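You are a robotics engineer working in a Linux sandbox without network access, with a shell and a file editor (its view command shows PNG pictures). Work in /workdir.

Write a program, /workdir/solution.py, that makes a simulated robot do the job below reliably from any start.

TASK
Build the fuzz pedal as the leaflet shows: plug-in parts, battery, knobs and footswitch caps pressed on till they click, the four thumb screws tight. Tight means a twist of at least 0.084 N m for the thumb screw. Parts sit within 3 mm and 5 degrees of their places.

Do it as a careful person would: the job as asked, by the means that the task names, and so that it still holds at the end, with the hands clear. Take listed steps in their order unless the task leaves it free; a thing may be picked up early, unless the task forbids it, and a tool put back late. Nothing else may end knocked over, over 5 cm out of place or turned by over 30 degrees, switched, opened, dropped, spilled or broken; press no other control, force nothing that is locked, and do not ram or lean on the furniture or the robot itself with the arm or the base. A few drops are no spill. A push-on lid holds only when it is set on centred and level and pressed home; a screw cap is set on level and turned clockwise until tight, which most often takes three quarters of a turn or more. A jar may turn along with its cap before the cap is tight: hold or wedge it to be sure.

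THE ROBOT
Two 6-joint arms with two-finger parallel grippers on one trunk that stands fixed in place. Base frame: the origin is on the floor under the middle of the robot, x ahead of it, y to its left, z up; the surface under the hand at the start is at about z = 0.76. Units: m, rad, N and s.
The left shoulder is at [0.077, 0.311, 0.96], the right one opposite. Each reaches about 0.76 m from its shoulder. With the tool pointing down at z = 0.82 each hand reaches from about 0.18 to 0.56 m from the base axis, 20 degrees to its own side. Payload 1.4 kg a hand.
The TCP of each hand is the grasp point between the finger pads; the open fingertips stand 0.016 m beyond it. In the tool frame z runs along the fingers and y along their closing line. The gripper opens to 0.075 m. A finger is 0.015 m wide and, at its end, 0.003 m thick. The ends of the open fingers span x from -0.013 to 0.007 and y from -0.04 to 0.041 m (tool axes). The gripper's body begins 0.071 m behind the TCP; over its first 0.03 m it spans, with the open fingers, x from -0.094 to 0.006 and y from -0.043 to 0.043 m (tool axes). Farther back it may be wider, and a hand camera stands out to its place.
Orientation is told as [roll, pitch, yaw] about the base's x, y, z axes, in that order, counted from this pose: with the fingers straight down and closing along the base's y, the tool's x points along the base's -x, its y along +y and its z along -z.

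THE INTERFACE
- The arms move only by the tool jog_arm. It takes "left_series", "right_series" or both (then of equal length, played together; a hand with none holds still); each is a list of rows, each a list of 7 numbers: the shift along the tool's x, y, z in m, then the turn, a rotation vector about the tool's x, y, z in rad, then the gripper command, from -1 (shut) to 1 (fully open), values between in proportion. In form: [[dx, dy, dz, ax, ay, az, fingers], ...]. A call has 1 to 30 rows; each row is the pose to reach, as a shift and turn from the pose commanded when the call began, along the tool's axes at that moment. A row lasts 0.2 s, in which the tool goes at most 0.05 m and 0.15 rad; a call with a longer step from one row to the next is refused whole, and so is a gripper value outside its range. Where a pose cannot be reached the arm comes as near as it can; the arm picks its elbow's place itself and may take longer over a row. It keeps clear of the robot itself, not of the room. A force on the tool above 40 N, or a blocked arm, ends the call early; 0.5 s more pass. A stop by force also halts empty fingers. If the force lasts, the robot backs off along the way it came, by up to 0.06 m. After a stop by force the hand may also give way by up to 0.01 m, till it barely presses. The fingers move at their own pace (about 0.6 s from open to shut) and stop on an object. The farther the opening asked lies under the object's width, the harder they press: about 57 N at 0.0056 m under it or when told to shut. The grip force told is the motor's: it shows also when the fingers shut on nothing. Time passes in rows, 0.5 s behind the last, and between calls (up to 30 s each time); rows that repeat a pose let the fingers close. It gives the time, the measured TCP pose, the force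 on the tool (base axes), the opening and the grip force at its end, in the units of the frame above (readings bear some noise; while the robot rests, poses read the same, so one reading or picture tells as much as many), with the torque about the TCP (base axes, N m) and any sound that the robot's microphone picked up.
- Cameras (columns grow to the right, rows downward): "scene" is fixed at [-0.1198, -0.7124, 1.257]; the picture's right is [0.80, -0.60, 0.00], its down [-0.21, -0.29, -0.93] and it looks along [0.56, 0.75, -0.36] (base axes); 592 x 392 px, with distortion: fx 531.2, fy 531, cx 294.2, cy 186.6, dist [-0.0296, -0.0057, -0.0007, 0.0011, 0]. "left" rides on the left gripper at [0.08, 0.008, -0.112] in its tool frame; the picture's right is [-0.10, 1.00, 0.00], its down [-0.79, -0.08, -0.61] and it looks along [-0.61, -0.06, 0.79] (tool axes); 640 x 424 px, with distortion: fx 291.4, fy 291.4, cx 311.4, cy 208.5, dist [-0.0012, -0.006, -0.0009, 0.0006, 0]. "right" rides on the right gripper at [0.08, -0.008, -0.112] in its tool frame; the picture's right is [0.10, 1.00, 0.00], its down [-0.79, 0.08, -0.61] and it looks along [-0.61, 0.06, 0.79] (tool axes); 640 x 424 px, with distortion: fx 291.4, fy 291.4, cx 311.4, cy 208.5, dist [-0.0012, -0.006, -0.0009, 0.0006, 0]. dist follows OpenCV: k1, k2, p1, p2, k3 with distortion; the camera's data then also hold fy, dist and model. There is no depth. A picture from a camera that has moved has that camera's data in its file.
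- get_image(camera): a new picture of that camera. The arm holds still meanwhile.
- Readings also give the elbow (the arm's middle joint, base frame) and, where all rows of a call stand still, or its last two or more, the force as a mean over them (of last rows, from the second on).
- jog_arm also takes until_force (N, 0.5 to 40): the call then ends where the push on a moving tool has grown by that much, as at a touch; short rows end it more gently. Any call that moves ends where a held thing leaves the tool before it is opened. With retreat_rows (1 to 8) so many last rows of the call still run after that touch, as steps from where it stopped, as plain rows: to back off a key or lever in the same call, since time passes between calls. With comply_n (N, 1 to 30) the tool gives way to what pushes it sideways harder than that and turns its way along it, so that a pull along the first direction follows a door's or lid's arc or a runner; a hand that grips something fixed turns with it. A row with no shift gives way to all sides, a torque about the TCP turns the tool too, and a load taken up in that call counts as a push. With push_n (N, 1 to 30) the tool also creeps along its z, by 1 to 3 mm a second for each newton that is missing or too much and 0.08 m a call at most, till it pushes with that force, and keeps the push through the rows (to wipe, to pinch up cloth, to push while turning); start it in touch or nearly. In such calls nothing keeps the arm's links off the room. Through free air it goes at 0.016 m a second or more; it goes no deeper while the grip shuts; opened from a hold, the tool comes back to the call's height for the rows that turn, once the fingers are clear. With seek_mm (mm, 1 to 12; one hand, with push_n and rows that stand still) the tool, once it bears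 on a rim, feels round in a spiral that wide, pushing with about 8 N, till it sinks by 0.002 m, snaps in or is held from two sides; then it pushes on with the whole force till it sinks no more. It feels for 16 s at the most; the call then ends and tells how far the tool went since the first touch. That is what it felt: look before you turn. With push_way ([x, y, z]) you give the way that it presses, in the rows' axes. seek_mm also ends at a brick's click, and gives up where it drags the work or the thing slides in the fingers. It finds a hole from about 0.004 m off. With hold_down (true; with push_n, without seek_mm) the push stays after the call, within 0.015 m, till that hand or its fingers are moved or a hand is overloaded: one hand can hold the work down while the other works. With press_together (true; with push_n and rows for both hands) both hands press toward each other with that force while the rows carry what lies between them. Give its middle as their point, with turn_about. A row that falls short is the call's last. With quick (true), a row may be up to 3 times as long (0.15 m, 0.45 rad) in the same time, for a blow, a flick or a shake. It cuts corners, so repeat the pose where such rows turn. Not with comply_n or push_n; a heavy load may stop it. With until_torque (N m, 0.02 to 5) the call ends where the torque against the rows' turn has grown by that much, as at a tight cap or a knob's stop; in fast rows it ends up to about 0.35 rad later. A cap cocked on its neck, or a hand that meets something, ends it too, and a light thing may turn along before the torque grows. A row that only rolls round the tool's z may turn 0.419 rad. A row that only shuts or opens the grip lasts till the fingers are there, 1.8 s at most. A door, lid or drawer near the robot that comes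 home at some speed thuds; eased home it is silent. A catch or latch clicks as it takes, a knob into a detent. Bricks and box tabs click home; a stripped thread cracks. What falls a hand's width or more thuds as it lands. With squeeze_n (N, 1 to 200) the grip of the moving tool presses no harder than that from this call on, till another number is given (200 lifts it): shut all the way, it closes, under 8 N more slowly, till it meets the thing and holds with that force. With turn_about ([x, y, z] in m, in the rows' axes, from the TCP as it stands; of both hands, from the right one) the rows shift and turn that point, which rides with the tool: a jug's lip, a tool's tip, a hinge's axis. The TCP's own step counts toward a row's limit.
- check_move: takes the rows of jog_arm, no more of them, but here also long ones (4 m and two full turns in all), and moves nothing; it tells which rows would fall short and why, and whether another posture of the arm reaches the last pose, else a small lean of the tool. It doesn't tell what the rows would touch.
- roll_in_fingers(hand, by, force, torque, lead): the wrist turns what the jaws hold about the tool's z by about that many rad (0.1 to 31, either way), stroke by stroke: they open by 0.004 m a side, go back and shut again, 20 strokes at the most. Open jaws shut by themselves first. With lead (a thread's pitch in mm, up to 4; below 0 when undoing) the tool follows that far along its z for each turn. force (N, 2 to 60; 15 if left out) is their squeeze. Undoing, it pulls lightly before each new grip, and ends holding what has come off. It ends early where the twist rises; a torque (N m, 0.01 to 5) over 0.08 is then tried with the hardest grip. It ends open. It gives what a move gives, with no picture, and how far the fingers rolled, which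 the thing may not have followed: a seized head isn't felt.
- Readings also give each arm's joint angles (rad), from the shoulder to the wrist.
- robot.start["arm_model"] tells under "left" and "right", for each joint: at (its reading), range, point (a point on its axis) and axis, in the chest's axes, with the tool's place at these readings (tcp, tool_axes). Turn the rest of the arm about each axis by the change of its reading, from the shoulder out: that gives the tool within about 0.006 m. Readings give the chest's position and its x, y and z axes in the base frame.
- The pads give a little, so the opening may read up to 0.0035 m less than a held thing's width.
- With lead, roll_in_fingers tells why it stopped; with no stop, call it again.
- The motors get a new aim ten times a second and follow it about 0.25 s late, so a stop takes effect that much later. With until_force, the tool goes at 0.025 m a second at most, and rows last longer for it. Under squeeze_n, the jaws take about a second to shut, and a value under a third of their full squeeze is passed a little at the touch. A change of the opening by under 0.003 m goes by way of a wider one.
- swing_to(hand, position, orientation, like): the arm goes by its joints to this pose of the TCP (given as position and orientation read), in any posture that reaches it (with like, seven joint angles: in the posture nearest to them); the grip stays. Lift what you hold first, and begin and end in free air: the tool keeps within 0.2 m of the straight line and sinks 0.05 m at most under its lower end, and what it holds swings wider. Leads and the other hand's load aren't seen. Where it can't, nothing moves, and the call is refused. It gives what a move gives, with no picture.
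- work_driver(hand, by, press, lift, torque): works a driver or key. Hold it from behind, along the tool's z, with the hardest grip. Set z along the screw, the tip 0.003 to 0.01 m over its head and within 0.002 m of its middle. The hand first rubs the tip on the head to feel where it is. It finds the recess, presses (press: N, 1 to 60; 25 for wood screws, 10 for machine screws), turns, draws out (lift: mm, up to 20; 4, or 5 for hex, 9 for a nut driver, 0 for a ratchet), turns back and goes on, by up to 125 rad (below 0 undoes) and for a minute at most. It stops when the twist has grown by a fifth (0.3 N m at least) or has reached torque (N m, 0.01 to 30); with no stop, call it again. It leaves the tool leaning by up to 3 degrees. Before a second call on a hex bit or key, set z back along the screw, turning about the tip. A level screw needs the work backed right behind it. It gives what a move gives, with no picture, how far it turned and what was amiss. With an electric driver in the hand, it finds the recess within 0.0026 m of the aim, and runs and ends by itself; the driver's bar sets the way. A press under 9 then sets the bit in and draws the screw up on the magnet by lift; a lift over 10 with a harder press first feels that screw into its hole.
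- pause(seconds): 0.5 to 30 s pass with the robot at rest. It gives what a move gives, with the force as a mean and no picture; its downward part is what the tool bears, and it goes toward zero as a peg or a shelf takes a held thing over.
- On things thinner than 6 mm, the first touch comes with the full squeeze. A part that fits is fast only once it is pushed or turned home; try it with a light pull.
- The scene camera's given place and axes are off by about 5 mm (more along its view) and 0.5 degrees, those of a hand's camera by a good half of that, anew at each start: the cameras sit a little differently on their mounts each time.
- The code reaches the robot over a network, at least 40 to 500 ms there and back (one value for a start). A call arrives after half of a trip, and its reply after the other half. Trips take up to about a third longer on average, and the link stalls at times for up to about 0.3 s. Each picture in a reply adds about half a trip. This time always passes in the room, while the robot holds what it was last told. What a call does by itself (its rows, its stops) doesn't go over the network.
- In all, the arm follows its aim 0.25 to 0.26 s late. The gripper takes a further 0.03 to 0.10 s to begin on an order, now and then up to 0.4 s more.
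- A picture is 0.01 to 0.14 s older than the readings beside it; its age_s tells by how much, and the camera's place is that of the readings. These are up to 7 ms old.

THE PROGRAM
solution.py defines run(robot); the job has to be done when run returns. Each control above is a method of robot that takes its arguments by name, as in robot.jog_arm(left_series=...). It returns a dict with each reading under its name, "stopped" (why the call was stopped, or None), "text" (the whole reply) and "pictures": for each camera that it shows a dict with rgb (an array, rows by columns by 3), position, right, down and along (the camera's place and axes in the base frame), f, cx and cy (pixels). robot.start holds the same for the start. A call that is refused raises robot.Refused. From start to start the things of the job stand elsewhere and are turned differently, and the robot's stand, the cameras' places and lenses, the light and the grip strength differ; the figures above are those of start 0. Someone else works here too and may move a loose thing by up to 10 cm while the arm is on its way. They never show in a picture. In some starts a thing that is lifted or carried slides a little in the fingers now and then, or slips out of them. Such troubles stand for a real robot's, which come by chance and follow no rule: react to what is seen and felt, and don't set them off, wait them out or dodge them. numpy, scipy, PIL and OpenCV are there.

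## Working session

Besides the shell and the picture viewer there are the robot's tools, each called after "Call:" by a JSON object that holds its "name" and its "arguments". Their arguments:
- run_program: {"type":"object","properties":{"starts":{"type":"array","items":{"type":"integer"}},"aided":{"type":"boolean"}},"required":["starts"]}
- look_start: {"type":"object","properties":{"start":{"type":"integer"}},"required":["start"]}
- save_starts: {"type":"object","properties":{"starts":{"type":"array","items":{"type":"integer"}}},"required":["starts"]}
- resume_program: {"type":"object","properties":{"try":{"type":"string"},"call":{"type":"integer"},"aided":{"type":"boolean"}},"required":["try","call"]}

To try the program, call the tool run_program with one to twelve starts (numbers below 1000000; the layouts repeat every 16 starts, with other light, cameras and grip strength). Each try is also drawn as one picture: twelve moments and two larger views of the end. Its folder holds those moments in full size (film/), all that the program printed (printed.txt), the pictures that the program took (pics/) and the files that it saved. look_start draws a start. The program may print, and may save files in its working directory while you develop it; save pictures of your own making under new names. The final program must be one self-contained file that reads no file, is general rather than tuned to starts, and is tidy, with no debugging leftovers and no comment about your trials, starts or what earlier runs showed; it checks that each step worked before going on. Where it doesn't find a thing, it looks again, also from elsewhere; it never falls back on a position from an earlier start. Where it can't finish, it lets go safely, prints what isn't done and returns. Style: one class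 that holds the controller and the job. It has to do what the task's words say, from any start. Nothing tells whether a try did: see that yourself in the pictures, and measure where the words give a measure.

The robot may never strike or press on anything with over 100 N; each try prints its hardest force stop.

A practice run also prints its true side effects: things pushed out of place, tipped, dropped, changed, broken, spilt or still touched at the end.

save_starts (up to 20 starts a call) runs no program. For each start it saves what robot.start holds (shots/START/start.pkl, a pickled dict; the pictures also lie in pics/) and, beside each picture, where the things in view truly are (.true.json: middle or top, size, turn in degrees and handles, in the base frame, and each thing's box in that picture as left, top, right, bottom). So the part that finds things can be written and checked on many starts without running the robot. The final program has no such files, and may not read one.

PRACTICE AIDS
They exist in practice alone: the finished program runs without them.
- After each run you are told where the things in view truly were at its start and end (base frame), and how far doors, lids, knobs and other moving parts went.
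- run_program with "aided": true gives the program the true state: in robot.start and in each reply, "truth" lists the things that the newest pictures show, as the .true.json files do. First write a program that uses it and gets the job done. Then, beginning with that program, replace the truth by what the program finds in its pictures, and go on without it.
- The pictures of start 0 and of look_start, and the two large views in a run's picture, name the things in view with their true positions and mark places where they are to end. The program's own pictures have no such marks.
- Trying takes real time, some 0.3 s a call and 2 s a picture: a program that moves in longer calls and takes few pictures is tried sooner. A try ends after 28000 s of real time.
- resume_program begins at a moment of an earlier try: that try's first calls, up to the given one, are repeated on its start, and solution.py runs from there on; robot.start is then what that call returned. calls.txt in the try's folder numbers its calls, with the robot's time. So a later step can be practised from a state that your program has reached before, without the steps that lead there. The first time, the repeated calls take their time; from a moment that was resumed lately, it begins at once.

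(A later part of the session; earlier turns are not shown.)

Call:
{"name": "run_program", "arguments": {"starts": [15,3,11]}}

```text
start 15: the program ran to its end; ended at 146 s after 98 calls; force stops 0; side effects: none; picture: runs/005_start15/film.png
truly, at the start (base frame, m): circuit board middle [0.618, 0.178, 0.817], turned -90.0 degrees; pedal face panel middle [0.606, -0.218, 0.805], turned -90.0 degrees; transistor middle [0.542, 0.169, 0.793], turned -97.0 degrees; transistor middle [0.489, 0.177, 0.793], turned 139.0 degrees; capacitor middle [0.512, 0.196, 0.791], turned -131.0 degrees; capacitor middle [0.564, 0.131, 0.795], turned 118.0 degrees; amplifier chip middle [0.52, 0.139, 0.791], turned -66.0 degrees; relay middle [0.554, 0.095, 0.794], turned -111.0 degrees; pedal battery middle [0.538, 0.218, 0.795], turned -86.0 degrees; thumb screw middle [0.477, -0.146, 0.796], turned 180.0 degrees; thumb screw middle [0.476, -0.208, 0.795], turned -11.0 degrees; thumb screw middle [0.477, -0.242, 0.796], turned 180.0 degrees; thumb screw middle [0.477, -0.29, 0.796], turned 180.0 degrees; pedal knob middle [0.516, -0.146, 0.794], turned -90.0 degrees; pedal knob middle [0.516, -0.218, 0.794], turned -40.0 degrees; pedal knob middle [0.516, -0.29, 0.794], turned 10.0 degrees
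truly, at the end (base frame, m): circuit board middle [0.618, 0.178, 0.817], turned -90.0 degrees; pedal face panel middle [0.606, -0.218, 0.805], turned -90.0 degrees; transistor middle [0.542, 0.169, 0.793], turned -97.0 degrees; transistor middle [0.489, 0.177, 0.793], turned 139.0 degrees; capacitor middle [0.512, 0.196, 0.791], turned -131.0 degrees; capacitor middle [0.564, 0.131, 0.795], turned 118.0 degrees; amplifier chip middle [0.52, 0.139, 0.791], turned -66.0 degrees; relay middle [0.554, 0.095, 0.794], turned -111.0 degrees; pedal battery middle [0.538, 0.218, 0.795], turned -86.0 degrees; thumb screw middle [0.477, -0.146, 0.796], turned 180.0 degrees; thumb screw middle [0.476, -0.208, 0.795], turned -11.0 degrees; thumb screw middle [0.477, -0.242, 0.796], turned 180.0 degrees; thumb screw middle [0.477, -0.29, 0.796], turned 180.0 degrees; pedal knob middle [0.516, -0.146, 0.794], turned -90.0 degrees; pedal knob middle [0.516, -0.218, 0.794], turned -40.0 degrees; pedal knob middle [0.516, -0.29, 0.794], turned 10.0 degrees
unreach left [0.46 0.05 0.92]
unreach left [ 0.48 -0.05  0.9 ]
unreach left [0.4  0.1  0.98]
unreach right [ 0.46 -0.05  0.92]
unreach right [0.48 0.05 0.9 ]
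unreach right [ 0.4  -0.1   0.98]
[ 0.522  -0.0485  0.7988] [-1.4, -1.3, 1.3]
[ 0.51 -0.05  0.79] [ 0.5171 -0.0498  0.7887] [6.5, 2.6, -0.3]
[ 0.5  -0.05  0.79] [ 0.5131 -0.049   0.7908] [5.7, 2.2, -0.6]
[ 0.49 -0.05  0.79] [ 0.5064 -0.0479  0.7939] [7.4, 2.2, 0.7]
[ 0.48 -0.05  0.79] [ 0.4993 -0.047   0.7961] [5.2, 2.1, 0.4]
[ 0.47 -0.05  0.79] [ 0.4922 -0.046   0.7974] [6.1, 1.4, 0.9]
[ 0.46 -0.05  0.79] [ 0.4822 -0.0451  0.7987] [7.9, 3.8, 0.3]
real 229.91878938674927

start 3: the program ran to its end; ended at 158 s after 98 calls; force stops 0; side effects: none; picture: runs/005_start3/film.png
truly, at the start (base frame, m): circuit board middle [0.618, 0.178, 0.817], turned -90.0 degrees; pedal face panel middle [0.606, -0.218, 0.805], turned -90.0 degrees; transistor middle [0.473, 0.18, 0.793], turned -140.0 degrees; transistor middle [0.538, 0.167, 0.793], turned 104.0 degrees; capacitor middle [0.564, 0.151, 0.795], turned 32.0 degrees; capacitor middle [0.463, 0.101, 0.791], turned -77.0 degrees; amplifier chip middle [0.625, 0.261, 0.791], turned -164.0 degrees; relay middle [0.592, 0.1, 0.794], turned -109.0 degrees; pedal battery middle [0.538, 0.218, 0.795], turned -86.0 degrees; thumb screw middle [0.477, -0.146, 0.796], turned -180.0 degrees; thumb screw middle [0.477, -0.194, 0.796], turned -180.0 degrees; thumb screw middle [0.463, -0.221, 0.795], turned 92.0 degrees; thumb screw middle [0.477, -0.29, 0.796], turned -180.0 degrees; pedal knob middle [0.516, -0.146, 0.794], turned -90.0 degrees; pedal knob middle [0.516, -0.218, 0.794], turned -40.0 degrees; pedal knob middle [0.516, -0.29, 0.794], turned 10.0 degrees
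truly, at the end (base frame, m): circuit board middle [0.618, 0.178, 0.817], turned -90.0 degrees; pedal face panel middle [0.606, -0.218, 0.805], turned -90.0 degrees; transistor middle [0.473, 0.18, 0.793], turned -140.0 degrees; transistor middle [0.538, 0.167, 0.793], turned 104.0 degrees; capacitor middle [0.564, 0.151, 0.795], turned 32.0 degrees; capacitor middle [0.463, 0.101, 0.791], turned -77.0 degrees; amplifier chip middle [0.625, 0.261, 0.791], turned -164.0 degrees; relay middle [0.592, 0.1, 0.794], turned -109.0 degrees; pedal battery middle [0.538, 0.218, 0.795], turned -86.0 degrees; thumb screw middle [0.477, -0.146, 0.796], turned -180.0 degrees; thumb screw middle [0.477, -0.194, 0.796], turned -180.0 degrees; thumb screw middle [0.463, -0.221, 0.795], turned 92.0 degrees; thumb screw middle [0.477, -0.29, 0.796], turned -180.0 degrees; pedal knob middle [0.516, -0.146, 0.794], turned -90.0 degrees; pedal knob middle [0.516, -0.218, 0.794], turned -40.0 degrees; pedal knob middle [0.516, -0.29, 0.794], turned 10.0 degrees
unreach left [0.46 0.05 0.92]
unreach left [ 0.48 -0.05  0.9 ]
unreach left [0.4  0.1  0.98]
unreach right [ 0.46 -0.05  0.92]
unreach right [0.48 0.05 0.9 ]
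unreach right [ 0.4  -0.1   0.98]
[ 0.5219 -0.0483  0.7994] [0.8, 0.7, 1.2]
[ 0.51 -0.05  0.79] [ 0.5191 -0.0485  0.7903] [5.7, 1.7, -0.1]
[ 0.5  -0.05  0.79] [ 0.5159 -0.0473  0.7923] [6.3, 2.3, 0.4]
[ 0.49 -0.05  0.79] [ 0.5096 -0.0468  0.795 ] [7.2, 2.1, 1.0]
[ 0.48 -0.05  0.79] [ 0.5019 -0.0459  0.7975] [6.7, 2.8, 1.3]
[ 0.47 -0.05  0.79] [ 0.4932 -0.045   0.7989] [7.0, 1.5, 1.3]
[ 0.46 -0.05  0.79] [ 0.4856 -0.0436  0.8001] [6.9, 2.0, 1.7]
real 234.9810221195221

start 11: the program ran to its end; ended at 125 s after 98 calls; force stops 0; side effects: none; picture: runs/005_start11/film.png
truly, at the start (base frame, m): circuit board middle [0.619, 0.147, 0.817], turned 88.0 degrees; pedal face panel middle [0.596, -0.208, 0.805], turned -90.0 degrees; transistor middle [0.615, 0.236, 0.793], turned -164.0 degrees; transistor middle [0.489, 0.144, 0.794], turned -90.0 degrees; capacitor middle [0.559, 0.091, 0.795], turned -122.0 degrees; capacitor middle [0.521, 0.119, 0.795], turned 103.0 degrees; amplifier chip middle [0.655, 0.234, 0.791], turned 102.0 degrees; relay middle [0.548, 0.163, 0.794], turned 95.0 degrees; pedal battery middle [0.536, 0.228, 0.795], turned -162.0 degrees; thumb screw middle [0.466, -0.137, 0.796], turned -180.0 degrees; thumb screw middle [0.467, -0.185, 0.796], turned -180.0 degrees; thumb screw middle [0.467, -0.233, 0.796], turned -180.0 degrees; thumb screw middle [0.467, -0.281, 0.796], turned -180.0 degrees; pedal knob middle [0.505, -0.136, 0.794], turned -90.0 degrees; pedal knob middle [0.506, -0.208, 0.794], turned -40.0 degrees; pedal knob middle [0.506, -0.28, 0.794], turned 10.0 degrees
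truly, at the end (base frame, m): circuit board middle [0.619, 0.147, 0.817], turned 88.0 degrees; pedal face panel middle [0.596, -0.208, 0.805], turned -90.0 degrees; transistor middle [0.615, 0.236, 0.793], turned -164.0 degrees; transistor middle [0.489, 0.144, 0.794], turned -90.0 degrees; capacitor middle [0.559, 0.091, 0.795], turned -122.0 degrees; capacitor middle [0.521, 0.119, 0.795], turned 103.0 degrees; amplifier chip middle [0.655, 0.234, 0.791], turned 102.0 degrees; relay middle [0.548, 0.163, 0.794], turned 95.0 degrees; pedal battery middle [0.536, 0.228, 0.795], turned -162.0 degrees; thumb screw middle [0.466, -0.137, 0.796], turned -180.0 degrees; thumb screw middle [0.467, -0.185, 0.796], turned -180.0 degrees; thumb screw middle [0.467, -0.233, 0.796], turned -180.0 degrees; thumb screw middle [0.467, -0.281, 0.796], turned -180.0 degrees; pedal knob middle [0.505, -0.136, 0.794], turned -90.0 degrees; pedal knob middle [0.506, -0.208, 0.794], turned -40.0 degrees; pedal knob middle [0.506, -0.28, 0.794], turned 10.0 degrees
unreach left [0.46 0.05 0.92]
unreach left [ 0.48 -0.05  0.9 ]
unreach left [0.4  0.1  0.98]
unreach right [ 0.46 -0.05  0.92]
unreach right [0.48 0.05 0.9 ]
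unreach right [ 0.4  -0.1   0.98]
[ 0.5221 -0.0489  0.7986] [1.1, -0.2, 0.4]
[ 0.51 -0.05  0.79] [ 0.5188 -0.0502  0.7891] [6.2, 1.9, -0.1]
[ 0.5  -0.05  0.79] [ 0.515  -0.0498  0.7914] [6.7, 2.3, 0.6]
[ 0.49 -0.05  0.79] [ 0.5086 -0.0489  0.7939] [7.1, 2.5, 0.7]
[ 0.48 -0.05  0.79] [ 0.5018 -0.0479  0.796 ] [6.1, 1.5, 0.5]
[ 0.47 -0.05  0.79] [ 0.4929 -0.0468  0.797 ] [6.0, 2.0, 1.3]
[ 0.46 -0.05  0.79] [ 0.4843 -0.0459  0.7979] [6.5, 2.5, 1.7]
real 202.98230934143066
```

```bash
cd /workdir; ls runs/005_start3/pics | grep png | tr '\n' ' '; python3 - <<'EOF'
import cv2,glob,numpy as np
f=sorted(glob.glob('runs/005_start3/pics/*.png'))
a=[cv2.imread(x) for x in (f[2],f[-1],f[-4],f[-3])]
a=[cv2.resize(a[0][60:330,120:420],(471,424)),cv2.resize(a[1][60:330,120:420],(471,424)),a[2][::-1,::-1],a[3][::-1,::-1]]
cv2.imwrite('v/a.png',np.hstack([np.vstack(a[:2]),np.vstack(a[2:])]))
a=[cv2.imread(x)[::-1,::-1] for x in f[3:9]]
cv2.imwrite('v/b.png',np.clip(np.vstack([np.hstack(a[i:i+2]) for i in (0,2,4)])*1.5,0,255).astype(np.uint8))
EOF
```

```text
000_left.png 000_right.png 000_scene.png 005_left.png 008_left.png 010_left.png 013_left.png 015_left.png 019_left.png 024_left.png 026_left.png 029_left.png 031_left.png 034_left.png 036_left.png 038_left.png 041_left.png 043_left.png 046_left.png 048_left.png 051_left.png 053_left.png 056_left.png 058_left.png 061_left.png 065_right.png 067_right.png 069_right.png 072_right.png 074_right.png 077_right.png 079_right.png 082_right.png 084_right.png 086_right.png 089_right.png 091_right.png 094_right.png 096_right.png 098_right.png 101_right.png 106_right.png 114_right.png 116_scene.png 120_scene.png 
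```

View /workdir/v/a.png

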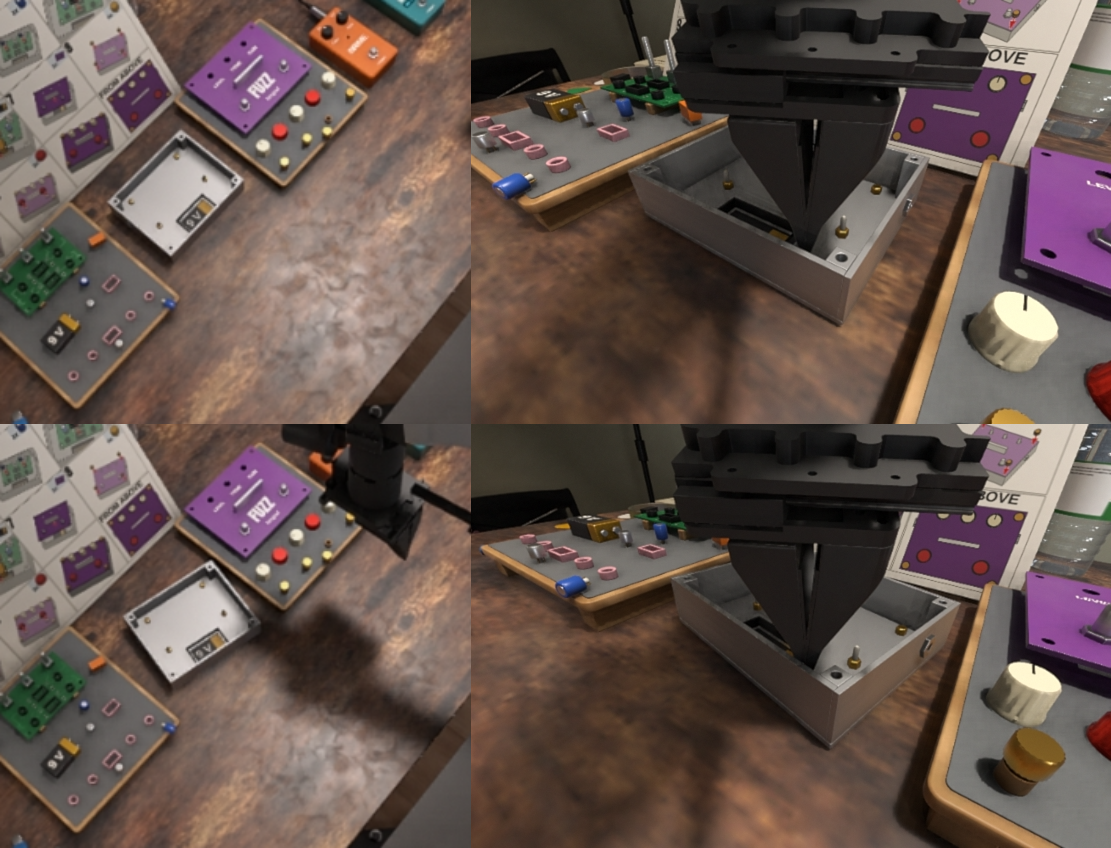

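View /workdir/v/b.png

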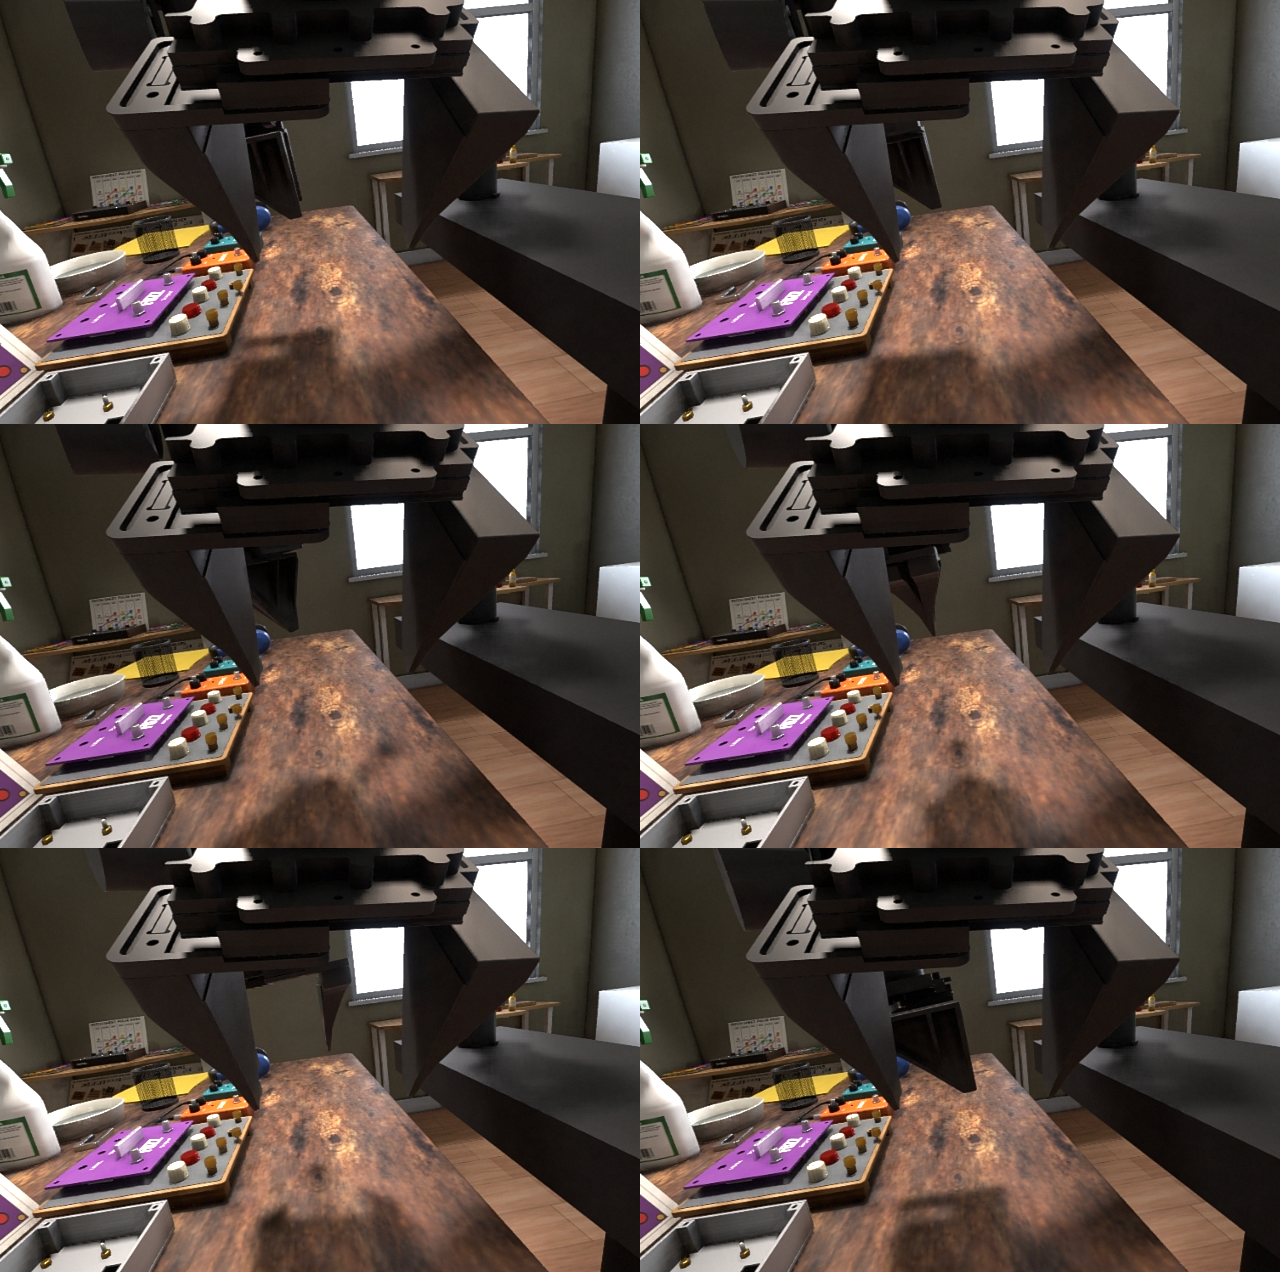

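```bash
cd /workdir; cat > dev/sfm.py <<'EOF'
import sys,pickle,time
sys.path.insert(0,'/workdir/dev')
from kin import *
from cam import *
import scipy.sparse as sp, scipy.sparse.linalg as spl
def gripmask(side):
    m=np.full((424,640),255,np.uint8)
    poly=np.array([(95,125),(95,60),(160,0),(485,0),(550,90),(550,125),(420,265),(395,265),(395,125),(250,125),(272,275),(240,275),(130,160)])
    if side=='right': poly=np.array([(120,115),(120,80),(180,0),(530,0),(598,90),(598,125),(430,280),(405,280),(410,125),(272,125),(272,265),(245,265)])
    cv2.fillPoly(m,[poly],0); m=cv2.erode(m,np.ones((15,15),np.uint8)); return m[::-1,::-1].copy()
def sfm(views):
    sift=cv2.SIFT_create(contrastThreshold=0.015)
    F=[]
    for p,side in views:
        g=cv2.cvtColor(p['rgb'],cv2.COLOR_RGB2GRAY); g=(255*(g/255.)**0.7).astype(np.uint8)
        k,d=sift.detectAndCompute(g,gripmask(side))
        uv=np.array([x.pt for x in k])-0.25
        n=cv2.undistortPoints(uv[:,None],K(p),np.array(p['dist'],float))[:,0]
        d=np.sqrt(d/d.sum(1,keepdims=True)); F.append((n,d.astype(np.float32),np.array([x.size for x in k])))
    par={}
    def find(a):
        while par.setdefault(a,a)!=a: par[a]=par[par[a]]; a=par[a]
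        return a
    N=len(views); Rs=[Rc(p) for p,_ in views]; Rs=[Rot.from_matrix(R).as_matrix() for R in Rs]; Ps=[np.array(p['position']) for p,_ in views]
    for i in range(N):
        for j in range(i+1,N):
            S=F[i][1]@F[j][1].T; b=S.argmax(1); s=np.partition(S,-2,axis=1)[:,-2:]
            ok=((1-s[:,1])<0.62*(1-s[:,0]))&(S.argmax(0)[b]==np.arange(len(b)))
            a=np.nonzero(ok)[0]; b=b[ok]
            if len(a)<20: continue
            E,inl=cv2.findEssentialMat(F[i][0][a],F[j][0][b],np.eye(3),cv2.USAC_MAGSAC,0.999,1.0/291)
            if E is None or inl.sum()<18: continue
            for x,y in zip(a[inl[:,0]>0],b[inl[:,0]>0]): par[find((i,x))]=find((j,y))
    T={}
    for a in list(par): T.setdefault(find(a),[]).append(a)
    T=[t for t in T.values() if len(t)>=3 and len({a[0] for a in t})==len(t)]
    X=[];obs=[]
    for t in T:
        A=np.zeros((3,3));b=np.zeros(3)
        for i,k in t:
            d=Rs[i]@np.r_[F[i][0][k],1]; d/=np.linalg.norm(d); M=np.eye(3)-np.outer(d,d); A+=M; b+=M@Ps[i]
        if np.linalg.eigvalsh(A)[0]<0.01: continue
        x=np.linalg.solve(A,b)
        if any((x-Ps[i])@Rs[i][:,2]<0.03 for i,k in t) or np.linalg.norm(x-(0.55,0,0.8))>0.8: continue
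        for i,k in t: obs.append((i,len(X),*F[i][0][k],F[i][2][k]))
        X.append(x)
    X=np.array(X);obs=np.array(obs);ci=obs[:,0].astype(int);pi=obs[:,1].astype(int);uv=obs[:,2:4]; sg=np.maximum(0.3,obs[:,4]*0.08)
    R=np.array(Rs);P=np.array(Ps);R_0=R.copy();P0=P.copy()
    for it in range(30):
        c=max(1.0,30*0.7**it)
        Y=np.einsum('nji,nj->ni',R[ci],X[pi]-P[ci]); z=np.maximum(Y[:,2],0.02)
        r=(Y[:,:2]/z[:,None]-uv)*291/sg[:,None]; w=1/np.sqrt(1+(r**2).sum(1)/c**2)
        D=np.zeros((len(Y),2,3));D[:,0,0]=D[:,1,1]=1/z;D[:,:,2]=-Y[:,:2]/z[:,None]**2;D*=(291*w/sg)[:,None,None]
        JX=D@R[ci].transpose(0,2,1); d=X[pi]-P[ci]
        JR=np.cross(JX,d[:,None,:])
        rows=np.arange(2*len(Y)).reshape(-1,2,1)+np.zeros((1,1,9),int)
        cols=np.concatenate([ci[:,None]*6+np.arange(6),N*6+pi[:,None]*3+np.arange(3)],1)[:,None,:]+np.zeros((1,2,1),int)
        J=sp.csr_matrix((np.concatenate([-JX,JR,JX],2).ravel(),(rows.ravel(),cols.ravel())))
        pw=np.r_[np.tile([1/0.01]*3+[1/0.08]*3,N),np.full(len(X)*3,0.0)]
        pr=np.r_[np.c_[P-P0,Rot.from_matrix(R@R_0.transpose(0,2,1)).as_rotvec()].ravel(),np.zeros(len(X)*3)]
        H=(J.T@J+sp.diags(pw**2+10)).tocsc(); g=J.T@(r*w[:,None]).ravel()+pw**2*pr
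        dx=-spl.spsolve(H,g); dc=dx[:N*6].reshape(-1,6)
        P=P+dc[:,:3];R=Rot.from_rotvec(dc[:,3:]).as_matrix()@R;X=X+dx[N*6:].reshape(-1,3)
    e=np.linalg.norm(r,axis=1)*sg
    print('pts',len(X),'obs',len(obs),'med err',np.median(e),'per view',np.bincount(ci[e<1],minlength=N))
    return R,P,X,ci,pi,e
if __name__=='__main__':
    d=sys.argv[1]; L=[x for x in pickle.load(open(d+'/log.pkl','rb')) if x[0]=='survey']
    views=[(r['pictures'][c],c) for t,c,r,l in L]
    out=sfm(views); pickle.dump((out,views,[l for t,c,r,l in L]),open(d+'/sfm.pkl','wb'))
EOF
for s in 3 15 11; do time python3 dev/sfm.py runs/005_start$s; done 2>&1 | grep -v '^$\|user\|sys'
```

```text
pts 1271 obs 5526 med err 0.17783990012049478 per view [167 238 218  75 210 156 171 117 132 130 145  49 170 154  58  94 290 303
 312 162 197  91 204  48 207 156 205 154 105  49  72  68]
real	1m45.546s
pts 1284 obs 5802 med err 0.20617156665396077 per view [173 243 200  84 299 201 237 181 168 120 187  61 203 170  91 123 208 219
 210 115 216 133 199  67 152  66 213 186 139  40  85  33]
real	1m29.487s
pts 1158 obs 5070 med err 0.19764221460142498 per view [135 211 151  66 208 155 167 125 107  71 143  36 166 123  61  80 220 222
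 278 165 213 135 196  67 143 116 183 142 119  40  73  39]
real	1m56.622s
```

```bash
cd /workdir; cat > dev/armfit.py <<'EOF'
import sys,pickle
sys.path.insert(0,'/workdir/dev')
from kin import *
from cam import *
from scipy.optimize import least_squares
np.set_printoptions(linewidth=200,suppress=True,precision=1)
def grav(A,q):
    p,R,J=A.fk(q,True)
    # joint frames
    Rr=np.eye(3);t=np.zeros(3);P=[];Ax=[]
    for i in range(6):
        Ax.append(Rr@A.ax[i]);P.append(Rr@A.pt[i]+t)
        Ri=rv(A.ax[i]*(q[i]-A.q0[i])); t=t+Rr@(A.pt[i]-Ri@A.pt[i]); Rr=Rr@Ri
    ms=[(1,(P[1]+P[2])/2,1.4),(2,(P[2]+P[3])/2,0.9),(3,P[4],0.45),(4,P[5],0.4),(5,p+R@np.array([-0.04,0,-0.1]),0.7)]
    return np.array([sum(np.cross(c-P[j],[0,0,-9.8*m])@Ax[j] for k,c,m in ms if k>=j) for j in range(6)])
for s in (3,15,11):
    (R,P,X,ci,pi,e),views,reads=pickle.load(open(f'runs/005_start{s}/sfm.pkl','rb'))
    st=pickle.load(open(f'shots/{s}/start.pkl','rb')); arms={h:Arm(st,h) for h in('left','right')}
    data=[]
    for (p,h),l,Ri,Pi in zip(views,reads,R,P):
        q=np.array(l[h+'_joint angles'])[[0,1,3,4,5,6]]; Rn=Rot.from_matrix(Rc(p)).as_matrix()
        _,_,J=arms[h].fk(q,True); tp=np.array(l[h+'_position'])
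        Jc=J.copy(); Jc[:3]+=np.cross(J[3:].T,p['position']-tp).T
        data.append((h,q,Rn,np.array(p['position']),Ri,Pi,Jc,grav(arms[h],q)))
    for mode in (0,1):
        def res(x,show=False):
            G=rv(x[:3]);out=[]
            for h,q,Rn,Pn,Ri,Pi,Jc,g in data:
                y=x[7:25] if h=='left' else x[25:43]
                d=Jc@(y[:6]+mode*y[12:18]*g)
                Rp=rv(d[3:])@Rn@rv(y[9:12]); Pp=Pn+d[:3]+Rn@y[6:9]
                out.append(np.r_[((1+x[6])*G@(Pi-(0.55,0,0.8))+(0.55,0,0.8)+x[3:6]-Pp)*1000,lg(G@Ri@Rp.T)*200])
            out=np.array(out)
            if show: return out
            pr=np.r_[[1/0.03]*6,[1/0.003]*3,[1/0.005]*3,[1/0.02]*6]
            return np.r_[out.ravel(),x[7:25]*pr,x[25:]*pr]
        x=least_squares(res,np.zeros(43)).x; o=res(x,True)
        print(s,mode,'rms mm',o[:,:3].std(0),'mrad',o[:,3:].std(0)*5,'gauge',x[:7]*1000)
        print('  L',x[7:25]*1000); print('  R',x[25:]*1000)
    pickle.dump(x,open(f'runs/005_start{s}/gauge.pkl','wb'))
    if s==3: print(np.c_[o[:,:3],o[:,3:]*5][:16])
EOF
python3 dev/armfit.py
```

```text
3 0 rms mm [1.  1.1 0.6] mrad [1.6 3.6 2.3] gauge [ -5.3  38.1 -25.3  -5.  -10.7  -3.6  28.5]
  L [ 23.7   0.4  -9.8   2.4   9.  -51.7   2.8   1.   -1.   -5.    0.7   1.1   0.   -0.    0.    0.   -0.   -0. ]
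  R [-38.1  39.1 -54.  116.8  -9.9  -0.6   2.9   4.3   0.2  -0.6   4.7   2.    0.    0.    0.    0.    0.    0. ]
3 1 rms mm [0.9 1.1 0.6] mrad [2.1 1.9 2.2] gauge [ -4.7  36.2 -25.8  -4.8 -11.   -4.2  28.9]
  L [ 24.4 -23.4 -17.   -2.7  10.2 -51.7   2.7   0.7  -0.5  -4.    0.7   1.2   0.    1.7   2.3   0.4  -4.2   0. ]
  R [-38.8  19.2 -29.1 110.3 -10.5  -0.9   3.    2.4   1.2  -1.3   4.2   1.7   0.    1.6  -5.4  18.6  -0.9   0. ]
[[ 0.1  0.   0.8  0.  -2.2 -2.5]
 [ 0.4  0.   0.9 -1.3  0.6 -3. ]
 [ 0.3  0.1  0.7 -1.7 -0.7 -2.1]
 [ 0.8  0.4  0.  -1.7  3.4 -0.2]
 [ 0.9  1.8  0.6 -4.5 -0.2  1.5]
 [ 0.6  0.6 -0.4 -2.5  1.8 -0.1]
 [ 0.5  0.7 -0.2 -0.8  2.4  2. ]
 [-0.1 -1.2  0.2 -3.1 -1.1 -1.3]
 [ 0.3  0.7 -0.2  0.9 -0.2  2.6]
 [ 0.4  1.4 -0.5 -0.1 -0.8  2.3]
 [-0.3 -0.9 -0.1  0.4 -1.6 -4. ]
 [-0.2 -0.2 -0.7  2.2  3.2 -4. ]
 [-0.3  0.   0.4  0.7 -3.1  4.6]
 [-1.  -0.6 -0.3  0.1 -0.7  1.8]
 [-1.6 -1.1  0.1 -0.4 -2.7 -0.4]
 [-1.1 -0.1 -0.9  1.  -0.5  0.4]]
15 0 rms mm [0.5 0.9 0.5] mrad [1.9 2.6 2.4] gauge [19.  15.   2.4 -0.3  0.5 -9.4  0.1]
  L [ 23.8  13.9  -3.1   4.1  57.9 -24.    1.5   0.9   2.2  -0.6   0.9   0.7   0.    0.   -0.    0.   -0.    0. ]
  R [ -7.7  24.6  -1.6  15.3 -18.7 -30.1   1.6   1.    5.7  -3.2   0.9  -1.3   0.    0.    0.    0.    0.    0. ]
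15 1 rms mm [0.4 0.9 0.5] mrad [1.6 1.9 2.3] gauge [19.  12.5  2.3 -0.1  0.5 -8.3  0.4]
  L [ 24.2  -9.7 -14.2   1.4  58.5 -23.8   1.5   0.5   2.8   0.3   1.1   1.   -0.    1.5   2.6   2.9  -2.7  -0. ]
  R [ -7.8   0.5  -5.7  12.1 -18.2 -30.3   1.7   0.6   6.3  -2.5   0.7  -1.3   0.    1.5   1.5   3.6  -2.    0. ]
11 0 rms mm [0.7 1.1 0.5] mrad [2.1 2.9 2.7] gauge [ 4.9 34.7 -2.8 -3.9 12.9 -6.5  9.2]
  L [-28.1   9.7  -1.4  42.8 -26.9 -58.   -3.5  -0.8   1.6   3.1  -3.2   1.3   0.    0.   -0.   -0.   -0.    0. ]
  R [  2.7   7.    0.4   6.3 -21.2  43.5   1.    5.4   5.2   0.6  -1.3  -0.1   0.    0.    0.    0.    0.    0. ]
11 1 rms mm [0.7 1.1 0.4] mrad [2.  1.8 2.6] gauge [ 4.8 32.7 -2.9 -3.9 12.8 -6.1  9. ]
  L [-27.7  -5.7 -14.2  40.  -26.6 -57.8  -3.5  -1.6   2.5   2.9  -2.6   1.6  -0.    0.9   2.9   4.5   7.2   0. ]
  R [  2.8 -10.9 -13.6   2.7 -20.8  43.5   1.    4.7   6.1   0.7  -1.4  -0.2   0.    1.    3.5   4.1   5.4   0.1]
```

```bash
cd /workdir; cat > dev/align.py <<'EOF'
import sys,pickle
sys.path.insert(0,'/workdir/dev')
from kin import *
from cam import *
for s in (3,15,11):
    (R,P,X,ci,pi,e),views,reads=pickle.load(open(f'runs/005_start{s}/sfm.pkl','rb'))
    x=pickle.load(open(f'runs/005_start{s}/gauge.pkl','rb')); G=rv(x[:3]); c=np.array((0.55,0,0.8))
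    f=lambda Y:(1+x[6])*(Y-c)@G.T+c+x[3:6]
    X=f(X);P=f(P);R=G@R
    good=np.bincount(pi[e<0.6],minlength=len(X))>=3
    T=X[good&(X[:,2]<0.775)&(X[:,2]>0.745)&(X[:,0]<0.66)]
    w=np.ones(len(T))
    for k in range(30):
        A=np.c_[T[:,:2]-c[:2],np.ones(len(T))]; co=np.linalg.lstsq(A*w[:,None],T[:,2]*w,rcond=None)[0]; r=T[:,2]-A@co; w=1/np.sqrt(1+(r/0.0004)**2)
    print(s,len(T),'table',co,np.median(abs(r)))
    G=rv([-co[1],co[0],0]); c2=np.r_[c[:2],co[2]]
    f=lambda Y:(Y-c2)@G.T+np.r_[c[:2],0.76]
    X=f(X);P=f(P);R=G@R
    Y=X[good]; Lf=Y[(Y[:,0]>0.66)&(Y[:,2]>0.78)&(Y[:,1]>-0.14)&(Y[:,1]<0.28)&(Y[:,0]<0.9)]
    print(' leaflet x= a*(z-.76)+b',np.polyfit(Lf[:,2]-0.76,Lf[:,0],1),Lf.min(0),Lf.max(0))
    print(' panel top z',np.median(Y[(abs(Y[:,0]-0.6)<0.05)&(abs(Y[:,1]+0.215)<0.06)&(Y[:,2]>0.79)][:,2]),'board top z',np.median(Y[(abs(Y[:,0]-0.618)<0.03)&(abs(Y[:,1]-0.17)<0.05)&(Y[:,2]>0.79)][:,2]))
    V=[]
    for (p,h),Ri,Pi,l in zip(views,R,P,reads):
        q=dict(p); q.update(position=Pi,right=Ri[:,0],down=Ri[:,1],along=Ri[:,2],side=h,read=p,last=l); V.append(q)
    pickle.dump(V,open(f'dev/views{s}.pkl','wb'))
EOF
python3 dev/align.py; cat > dev/orth.py <<'EOF'
import sys,pickle
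sys.path.insert(0,'/workdir/dev')
from cam import *
from sfm import gripmask
def blend(V,cx,cy,hx,hy,z,res=0.0002,top=6,grid=0.01):
    ims=[];ws=[]
    for p in V:
        im=ortho(p,cx-hx,cx+hx,cy-hy,cy+hy,z,res).astype(np.float32)
        m=ortho(dict(p,rgb=gripmask(p['side'])),cx-hx,cx+hx,cy-hy,cy+hy,z,res)>250
        d=np.array([cx,cy,z])-p['position']
        if d@p['along']<0.05: continue
        ims.append(im/ (im[m].mean()+1e-3 if m.any() else 1)*100);ws.append(m*(-d[2]/np.linalg.norm(d)**3))
    o=np.argsort([-w.mean() for w in ws])[:top]
    out=sum(ims[i]*ws[i][...,None] for i in o)/(sum(ws[i] for i in o)[...,None]+1e-6)
    out=np.clip(out,0,255).astype(np.uint8)[...,::-1].copy()
    for x in np.arange(np.ceil((cx-hx)/grid),(cx+hx)/grid)*grid:
        r=int(round((cx+hx-x)/res)); cv2.line(out,(0,r),(8,r),(0,255,255)); cv2.putText(out,f'{x*1000:.0f}',(8,r+4),0,0.35,(0,255,255))
    for y in np.arange(np.ceil((cy-hy)/grid),(cy+hy)/grid)*grid:
        r=int(round((cy+hy-y)/res)); cv2.line(out,(r,0),(r,8),(0,255,255)); cv2.putText(out,f'{y*1000:.0f}',(r-10,20),0,0.35,(0,255,255))
    return out
EOF
python3 -c "
import sys;sys.path.insert(0,'dev')
from orth import *
V=pickle.load(open('dev/views15.pkl','rb'))
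a=[blend(V,0.56,-0.02,0.07,0.08,0.79),blend(V,0.56,-0.02,0.07,0.08,0.764)]
b=[blend(V,0.618,0.178,0.07,0.08,0.7975),blend(V,0.606,-0.218,0.07,0.08,0.8)]
cv2.imwrite('v/a.png',np.vstack([np.hstack([i[:700,:800] for i in a]),np.hstack([i[:700,:800] for i in b])]))
"
```

```text
3 406 table [-0.00455739 -0.00441274  0.75951565] 0.00030386870778670305
 leaflet x= a*(z-.76)+b [0.58595624 0.67142007] [ 0.66126448 -0.13802014  0.78250028] [0.78671684 0.24161575 0.96222925]
 panel top z 0.8016110158537186 board top z 0.800289617722707
15 287 table [-0.01791669  0.00138296  0.74977671] 0.00042761099016153103
 leaflet x= a*(z-.76)+b [0.57724878 0.66845867] [ 0.6802379  -0.13976273  0.78016965] [0.80148313 0.26183092 0.98919448]
 panel top z 0.8018200205908511 board top z 0.799933205842701
11 272 table [-6.90489589e-03  4.59319558e-04  7.58697842e-01] 0.00037431202533960706
 leaflet x= a*(z-.76)+b [0.57319499 0.66738449] [ 0.68116267 -0.12879078  0.78194251] [0.7839312  0.24323273 0.96078259]
 panel top z 0.8014460459758236 board top z 0.8007992211130115/workdir/dev/cam.py:10: RuntimeWarning: overflow encountered in cast
  uv=proj(p,X).reshape(len(xs),len(ys),2).astype(np.float32)
```

View /workdir/v/a.png

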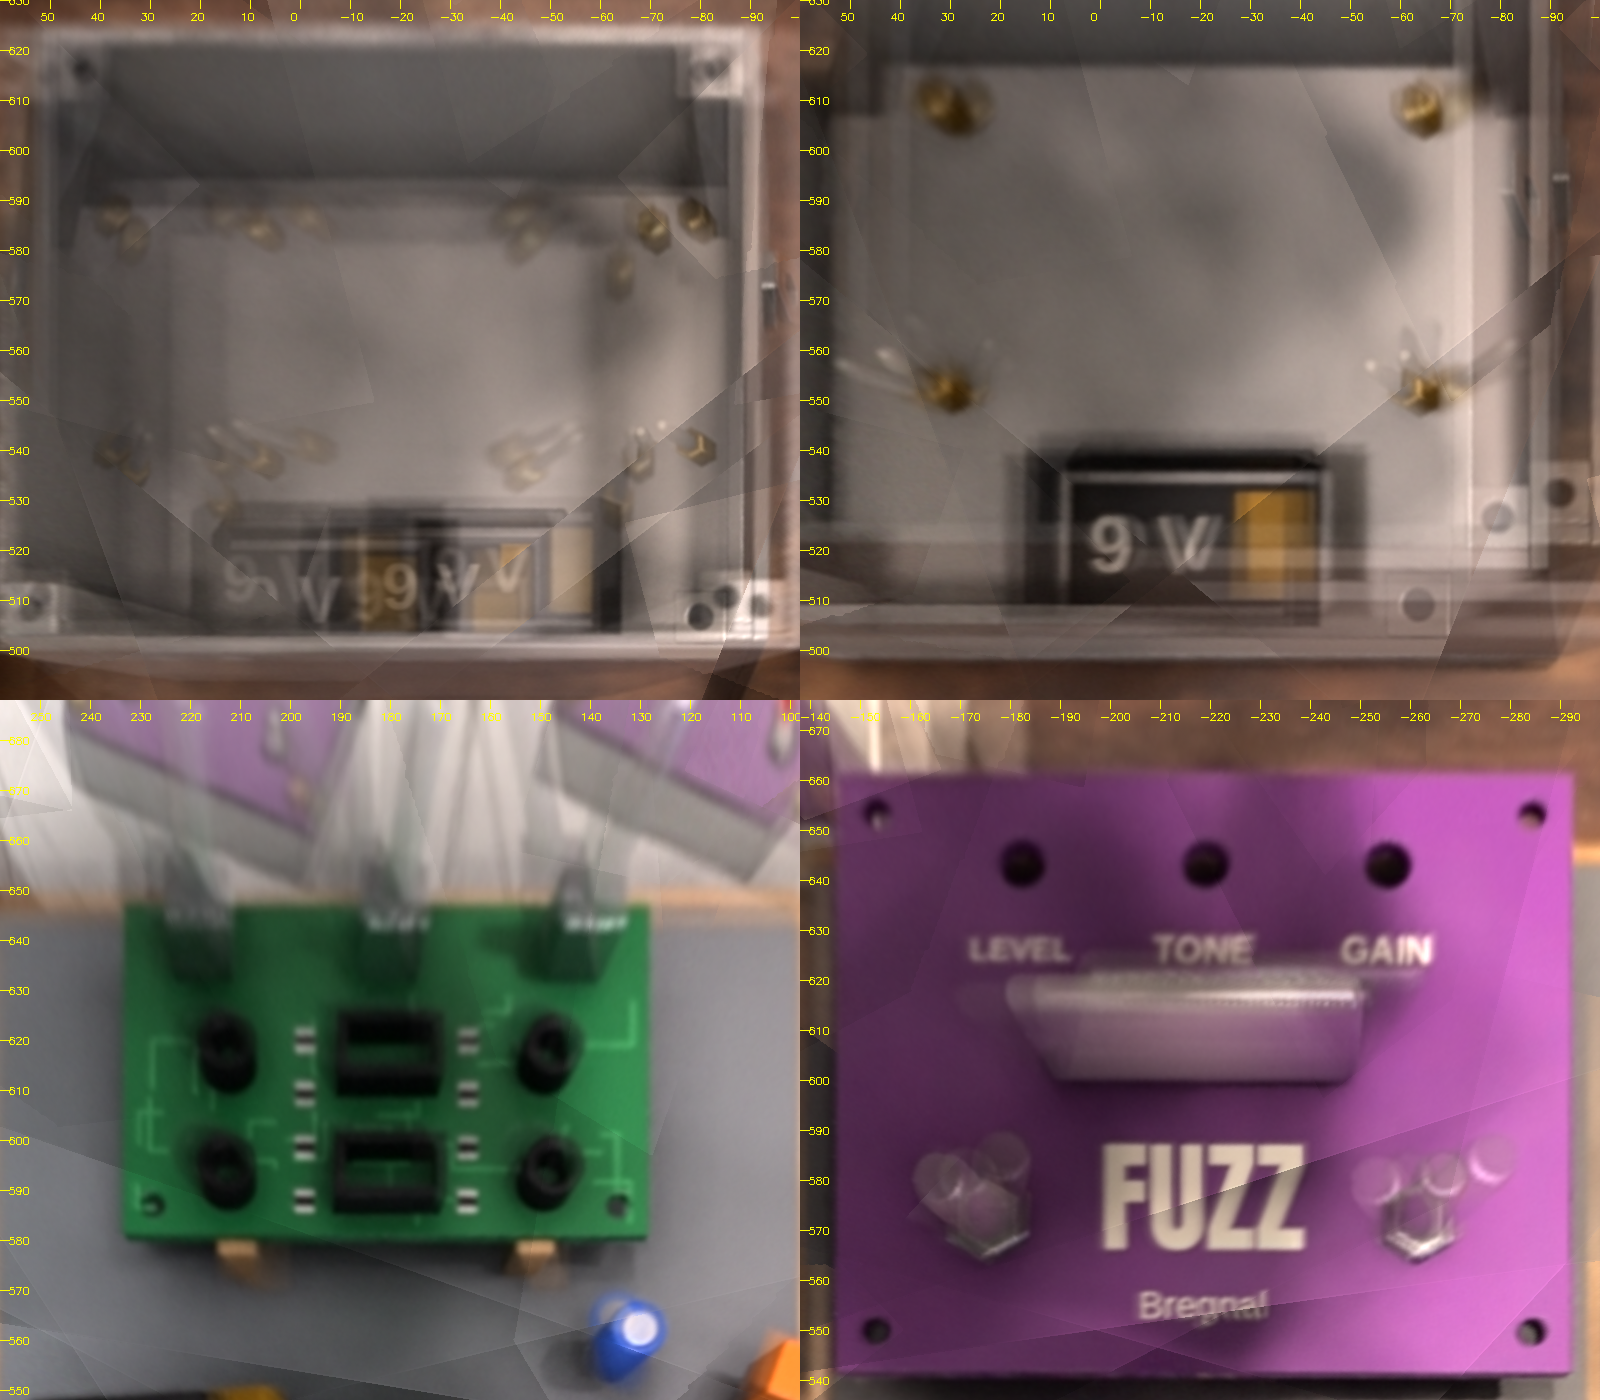

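```bash
cd /workdir; python3 -c "
import sys;sys.path.insert(0,'dev')
from kin import *
import pickle
np.set_printoptions(linewidth=200,suppress=True,precision=1)
D=pickle.load(open('runs/004_start14/D.pkl','rb'))
st=pickle.load(open('shots/14/start.pkl','rb')); A=Arm(st,'left')
E=[];pp=None
for i,(h,k,q,qm,f,pose,t) in enumerate(D[:65]):
    qi,_=A.ik(*pose,qm); E.append(qi-qm)
    pc,Rc_=A.fk(q)
    if i<30: print(np.round((qi-q)*1000,1),(pose[0]-pc)*1000, (pose[0]-pp)*1000 if pp is not None else '', (pc-ppc)*1000 if pp is not None else '')
    pp=pose[0];ppc=pc
print(np.mean(E,0)*1000,np.std(E,0)*1000)
"
```

```text
[  7.8 -10.8  -6.2  11.6  -2.6  -4.4] [-2.6 -3.8  6.9]  
[  4.7 -15.7   6.7  -7.5  -4.7  -5.8] [-0.5 -3.3  6.7] [ 0.   0.2 -3. ] [-2.1 -0.3 -2.8]
[  3.6 -17.8   5.7  -9.2  -6.7  -7.2] [ 0.4 -3.5  8.4] [-1.2 -0.4 -1.2] [-2.1 -0.2 -2.8]
[  1.  -18.7   2.4  -9.1  -5.   -2.1] [ 2.  -2.7  9.9] [-0.6  0.6 -1.3] [-2.1 -0.2 -2.8]
[ -0.7 -12.1   1.8   1.   -6.   -4.7] [ 0.1 -0.5  5.8] [-4.   1.9 -6.9] [-2.1 -0.2 -2.8]
[ -2.7 -19.5   8.1  -7.9  -4.6  -5.1] [1.8 0.  8.2] [-0.5  0.4 -0.3] [-2.2 -0.2 -2.8]
[ -5.2 -15.5   1.7  -5.5  -7.6  -4. ] [2.9 0.3 8. ] [-1.1  0.1 -3. ] [-2.2 -0.2 -2.7]
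[ -5.2 -19.1   6.7 -10.8  -5.1  -7.9] [3.4 0.7 8.6] [-1.6  0.2 -2.1] [-2.2 -0.2 -2.7]
[ -4.3 -15.6   2.4  -7.9  -5.1  -4.7] [3.2 0.  7.9] [-2.4 -0.8 -3.4] [-2.2 -0.1 -2.7]
[ -7.3 -17.8   0.2 -10.6 -10.1  -7.6] [4.9 0.  9.9] [-0.5 -0.1 -0.7] [-2.2 -0.1 -2.7]
[ -6.2 -19.3   2.7 -12.5  -9.7 -11.4] [ 4.7 -0.3 10. ] [-2.4 -0.4 -2.6] [-2.2 -0.1 -2.7]
[ -2.8 -15.3   5.2  -8.9  -1.7  -4.4] [2.6 0.  6.9] [ 0.1  0.4 -0.4] [2.2 0.1 2.7]
[ 0.4 -9.4  2.1  0.3 -0.8 -1.2] [ 0.1 -0.4  4.2] [-0.3 -0.3  0. ] [2.2 0.1 2.7]
[ 0.6 -7.9  8.5  0.4  1.9  1.1] [-1.4  0.8  1.4] [ 0.7  1.3 -0.1] [2.2 0.1 2.7]
[ 1.5 -3.7  9.5  3.1  2.5  3.1] [-2.7  1.  -1.3] [0.8 0.4 0. ] [2.2 0.2 2.7]
[ 3.9 -0.2  6.2  6.8  1.   2.8] [-3.8 -0.2 -2.4] [ 1.1 -1.   1.7] [2.2 0.2 2.7]
[5.9 4.5 0.9 9.4 3.6 4.8] [-3.9 -0.9 -3.3] [ 2.1 -0.6  1.8] [2.2 0.2 2.8]
[ 6.8  8.3  1.9 11.6  6.1  6.8] [-4.9 -0.6 -5.8] [1.1 0.6 0.3] [2.1 0.2 2.8]
[7.8 9.7 8.  8.1 9.2 9.8] [-5.8 -0.3 -8.3] [1.3 0.5 0.3] [2.1 0.2 2.8]
[ 6.  12.  11.   4.6  5.7  5.8] [ -5.6   0.3 -10.4] [2.3 0.8 0.8] [2.1 0.2 2.8]
[ 5.3 18.5 -0.1 11.3  6.9  9.1] [ -4.7   0.2 -10.7] [3.  0.2 2.5] [2.1 0.3 2.8]
[ 4.9 19.3  6.3  8.   3.3  7.3] [ -5.6   0.4 -13.1] [1.2 0.5 0.5] [2.1 0.3 2.9]
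[ 6.3  9.8 10.8 -3.   5.7  8.9] [-3.9 -1.2 -8.6] [ 3.8 -1.3  7.3] [2.1 0.3 2.9]
[ 4.7 15.5  8.3  3.9  3.3  2.6] [ -4.7   0.2 -11.4] [1.3 1.7 0.1] [2.1 0.3 2.9]
[ 4.6 15.4  9.3  0.9  4.8  8.2] [ -4.2  -0.1 -11.6] [2.5 0.1 2.8] [2.1 0.3 2.9]
[ 4.1 15.7  9.7  4.3  1.9  4.8] [ -5.    0.3 -12.2] [1.3 0.7 2.3] [2.  0.4 2.9]
[ 5.6 18.  10.1  4.6  4.1  6.6] [ -5.5  -0.1 -13.7] [1.5 0.  1.5] [2.  0.4 3. ]
[ 8.6 21.   2.8  9.9  9.   9.6] [ -5.6  -1.2 -13.3] [ 1.9 -0.7  3.3] [2.  0.4 3. ]
[ 5.1 15.1  7.4  4.4  5.2  5.6] [ -4.3  -0.2 -11.2] [3.3 1.4 5.1] [2.  0.4 3. ]
[ 4.4 17.1  7.3  7.6  5.2  7.1] [ -4.8   0.5 -12.6] [1.5 1.1 1.6] [2.  0.4 3. ]
[-0.2 -0.9  2.2 -1.3 -0.2 -0. ] [0.6 1.  1.8 1.6 0.9 0.8]
```

```bash
cd /workdir
cat > solution.py <<'EOF'
import sys,os
sys.path.insert(0,'/workdir/dev')
from base import *
def run(robot):
    c=Ctl(robot); S=int(os.getcwd().split('start')[-1])
    rng=np.random.default_rng(S); D=[]
    h='left' if S%2==0 else 'right'; A=c.arm[h]
    p=np.array((0.38,0.0,0.84));R=c.tilted(h,p,18)
    c.last=robot.swing_to(hand=h,position=list(p),orientation=list(R2rpy(R))); c.cmd[h]=(p,R)
    qm=lambda:A.ik(*c.pose(h),c.q(h))[0]
    def cq(q,tag,**kw):
        q0=qm(); c.move(h,*A.fk(q),**kw); D.append((tag,q.copy(),q0,qm(),c.pose(h)[0],c.q(h)))
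    d=np.array([6,15,10,9,6,6])*1e-3
    if S<2:
        for j in (4,3,1,2,0):
            base=qm(); cq(base,'centre'); 
            for k in list(range(1,13))+list(range(11,-13,-1))[::1]:
                q=base.copy(); q[j]+=k*d[j]/5; cq(q,f'j{j}',hold=S)
    else:
        for k in range(70):
            q=qm(); e=rng.choice([-1,1],6)*rng.choice([0,0,1,2,4,8,16],6)*1e-3
            cq(q+e+np.sign(e)*d,'step',hold=1); D[-1]+=(e,)
            cq(qm(),'centre')
    pickle.dump(D,open('D.pkl','wb'))
EOF
```

```text
(no output)
```

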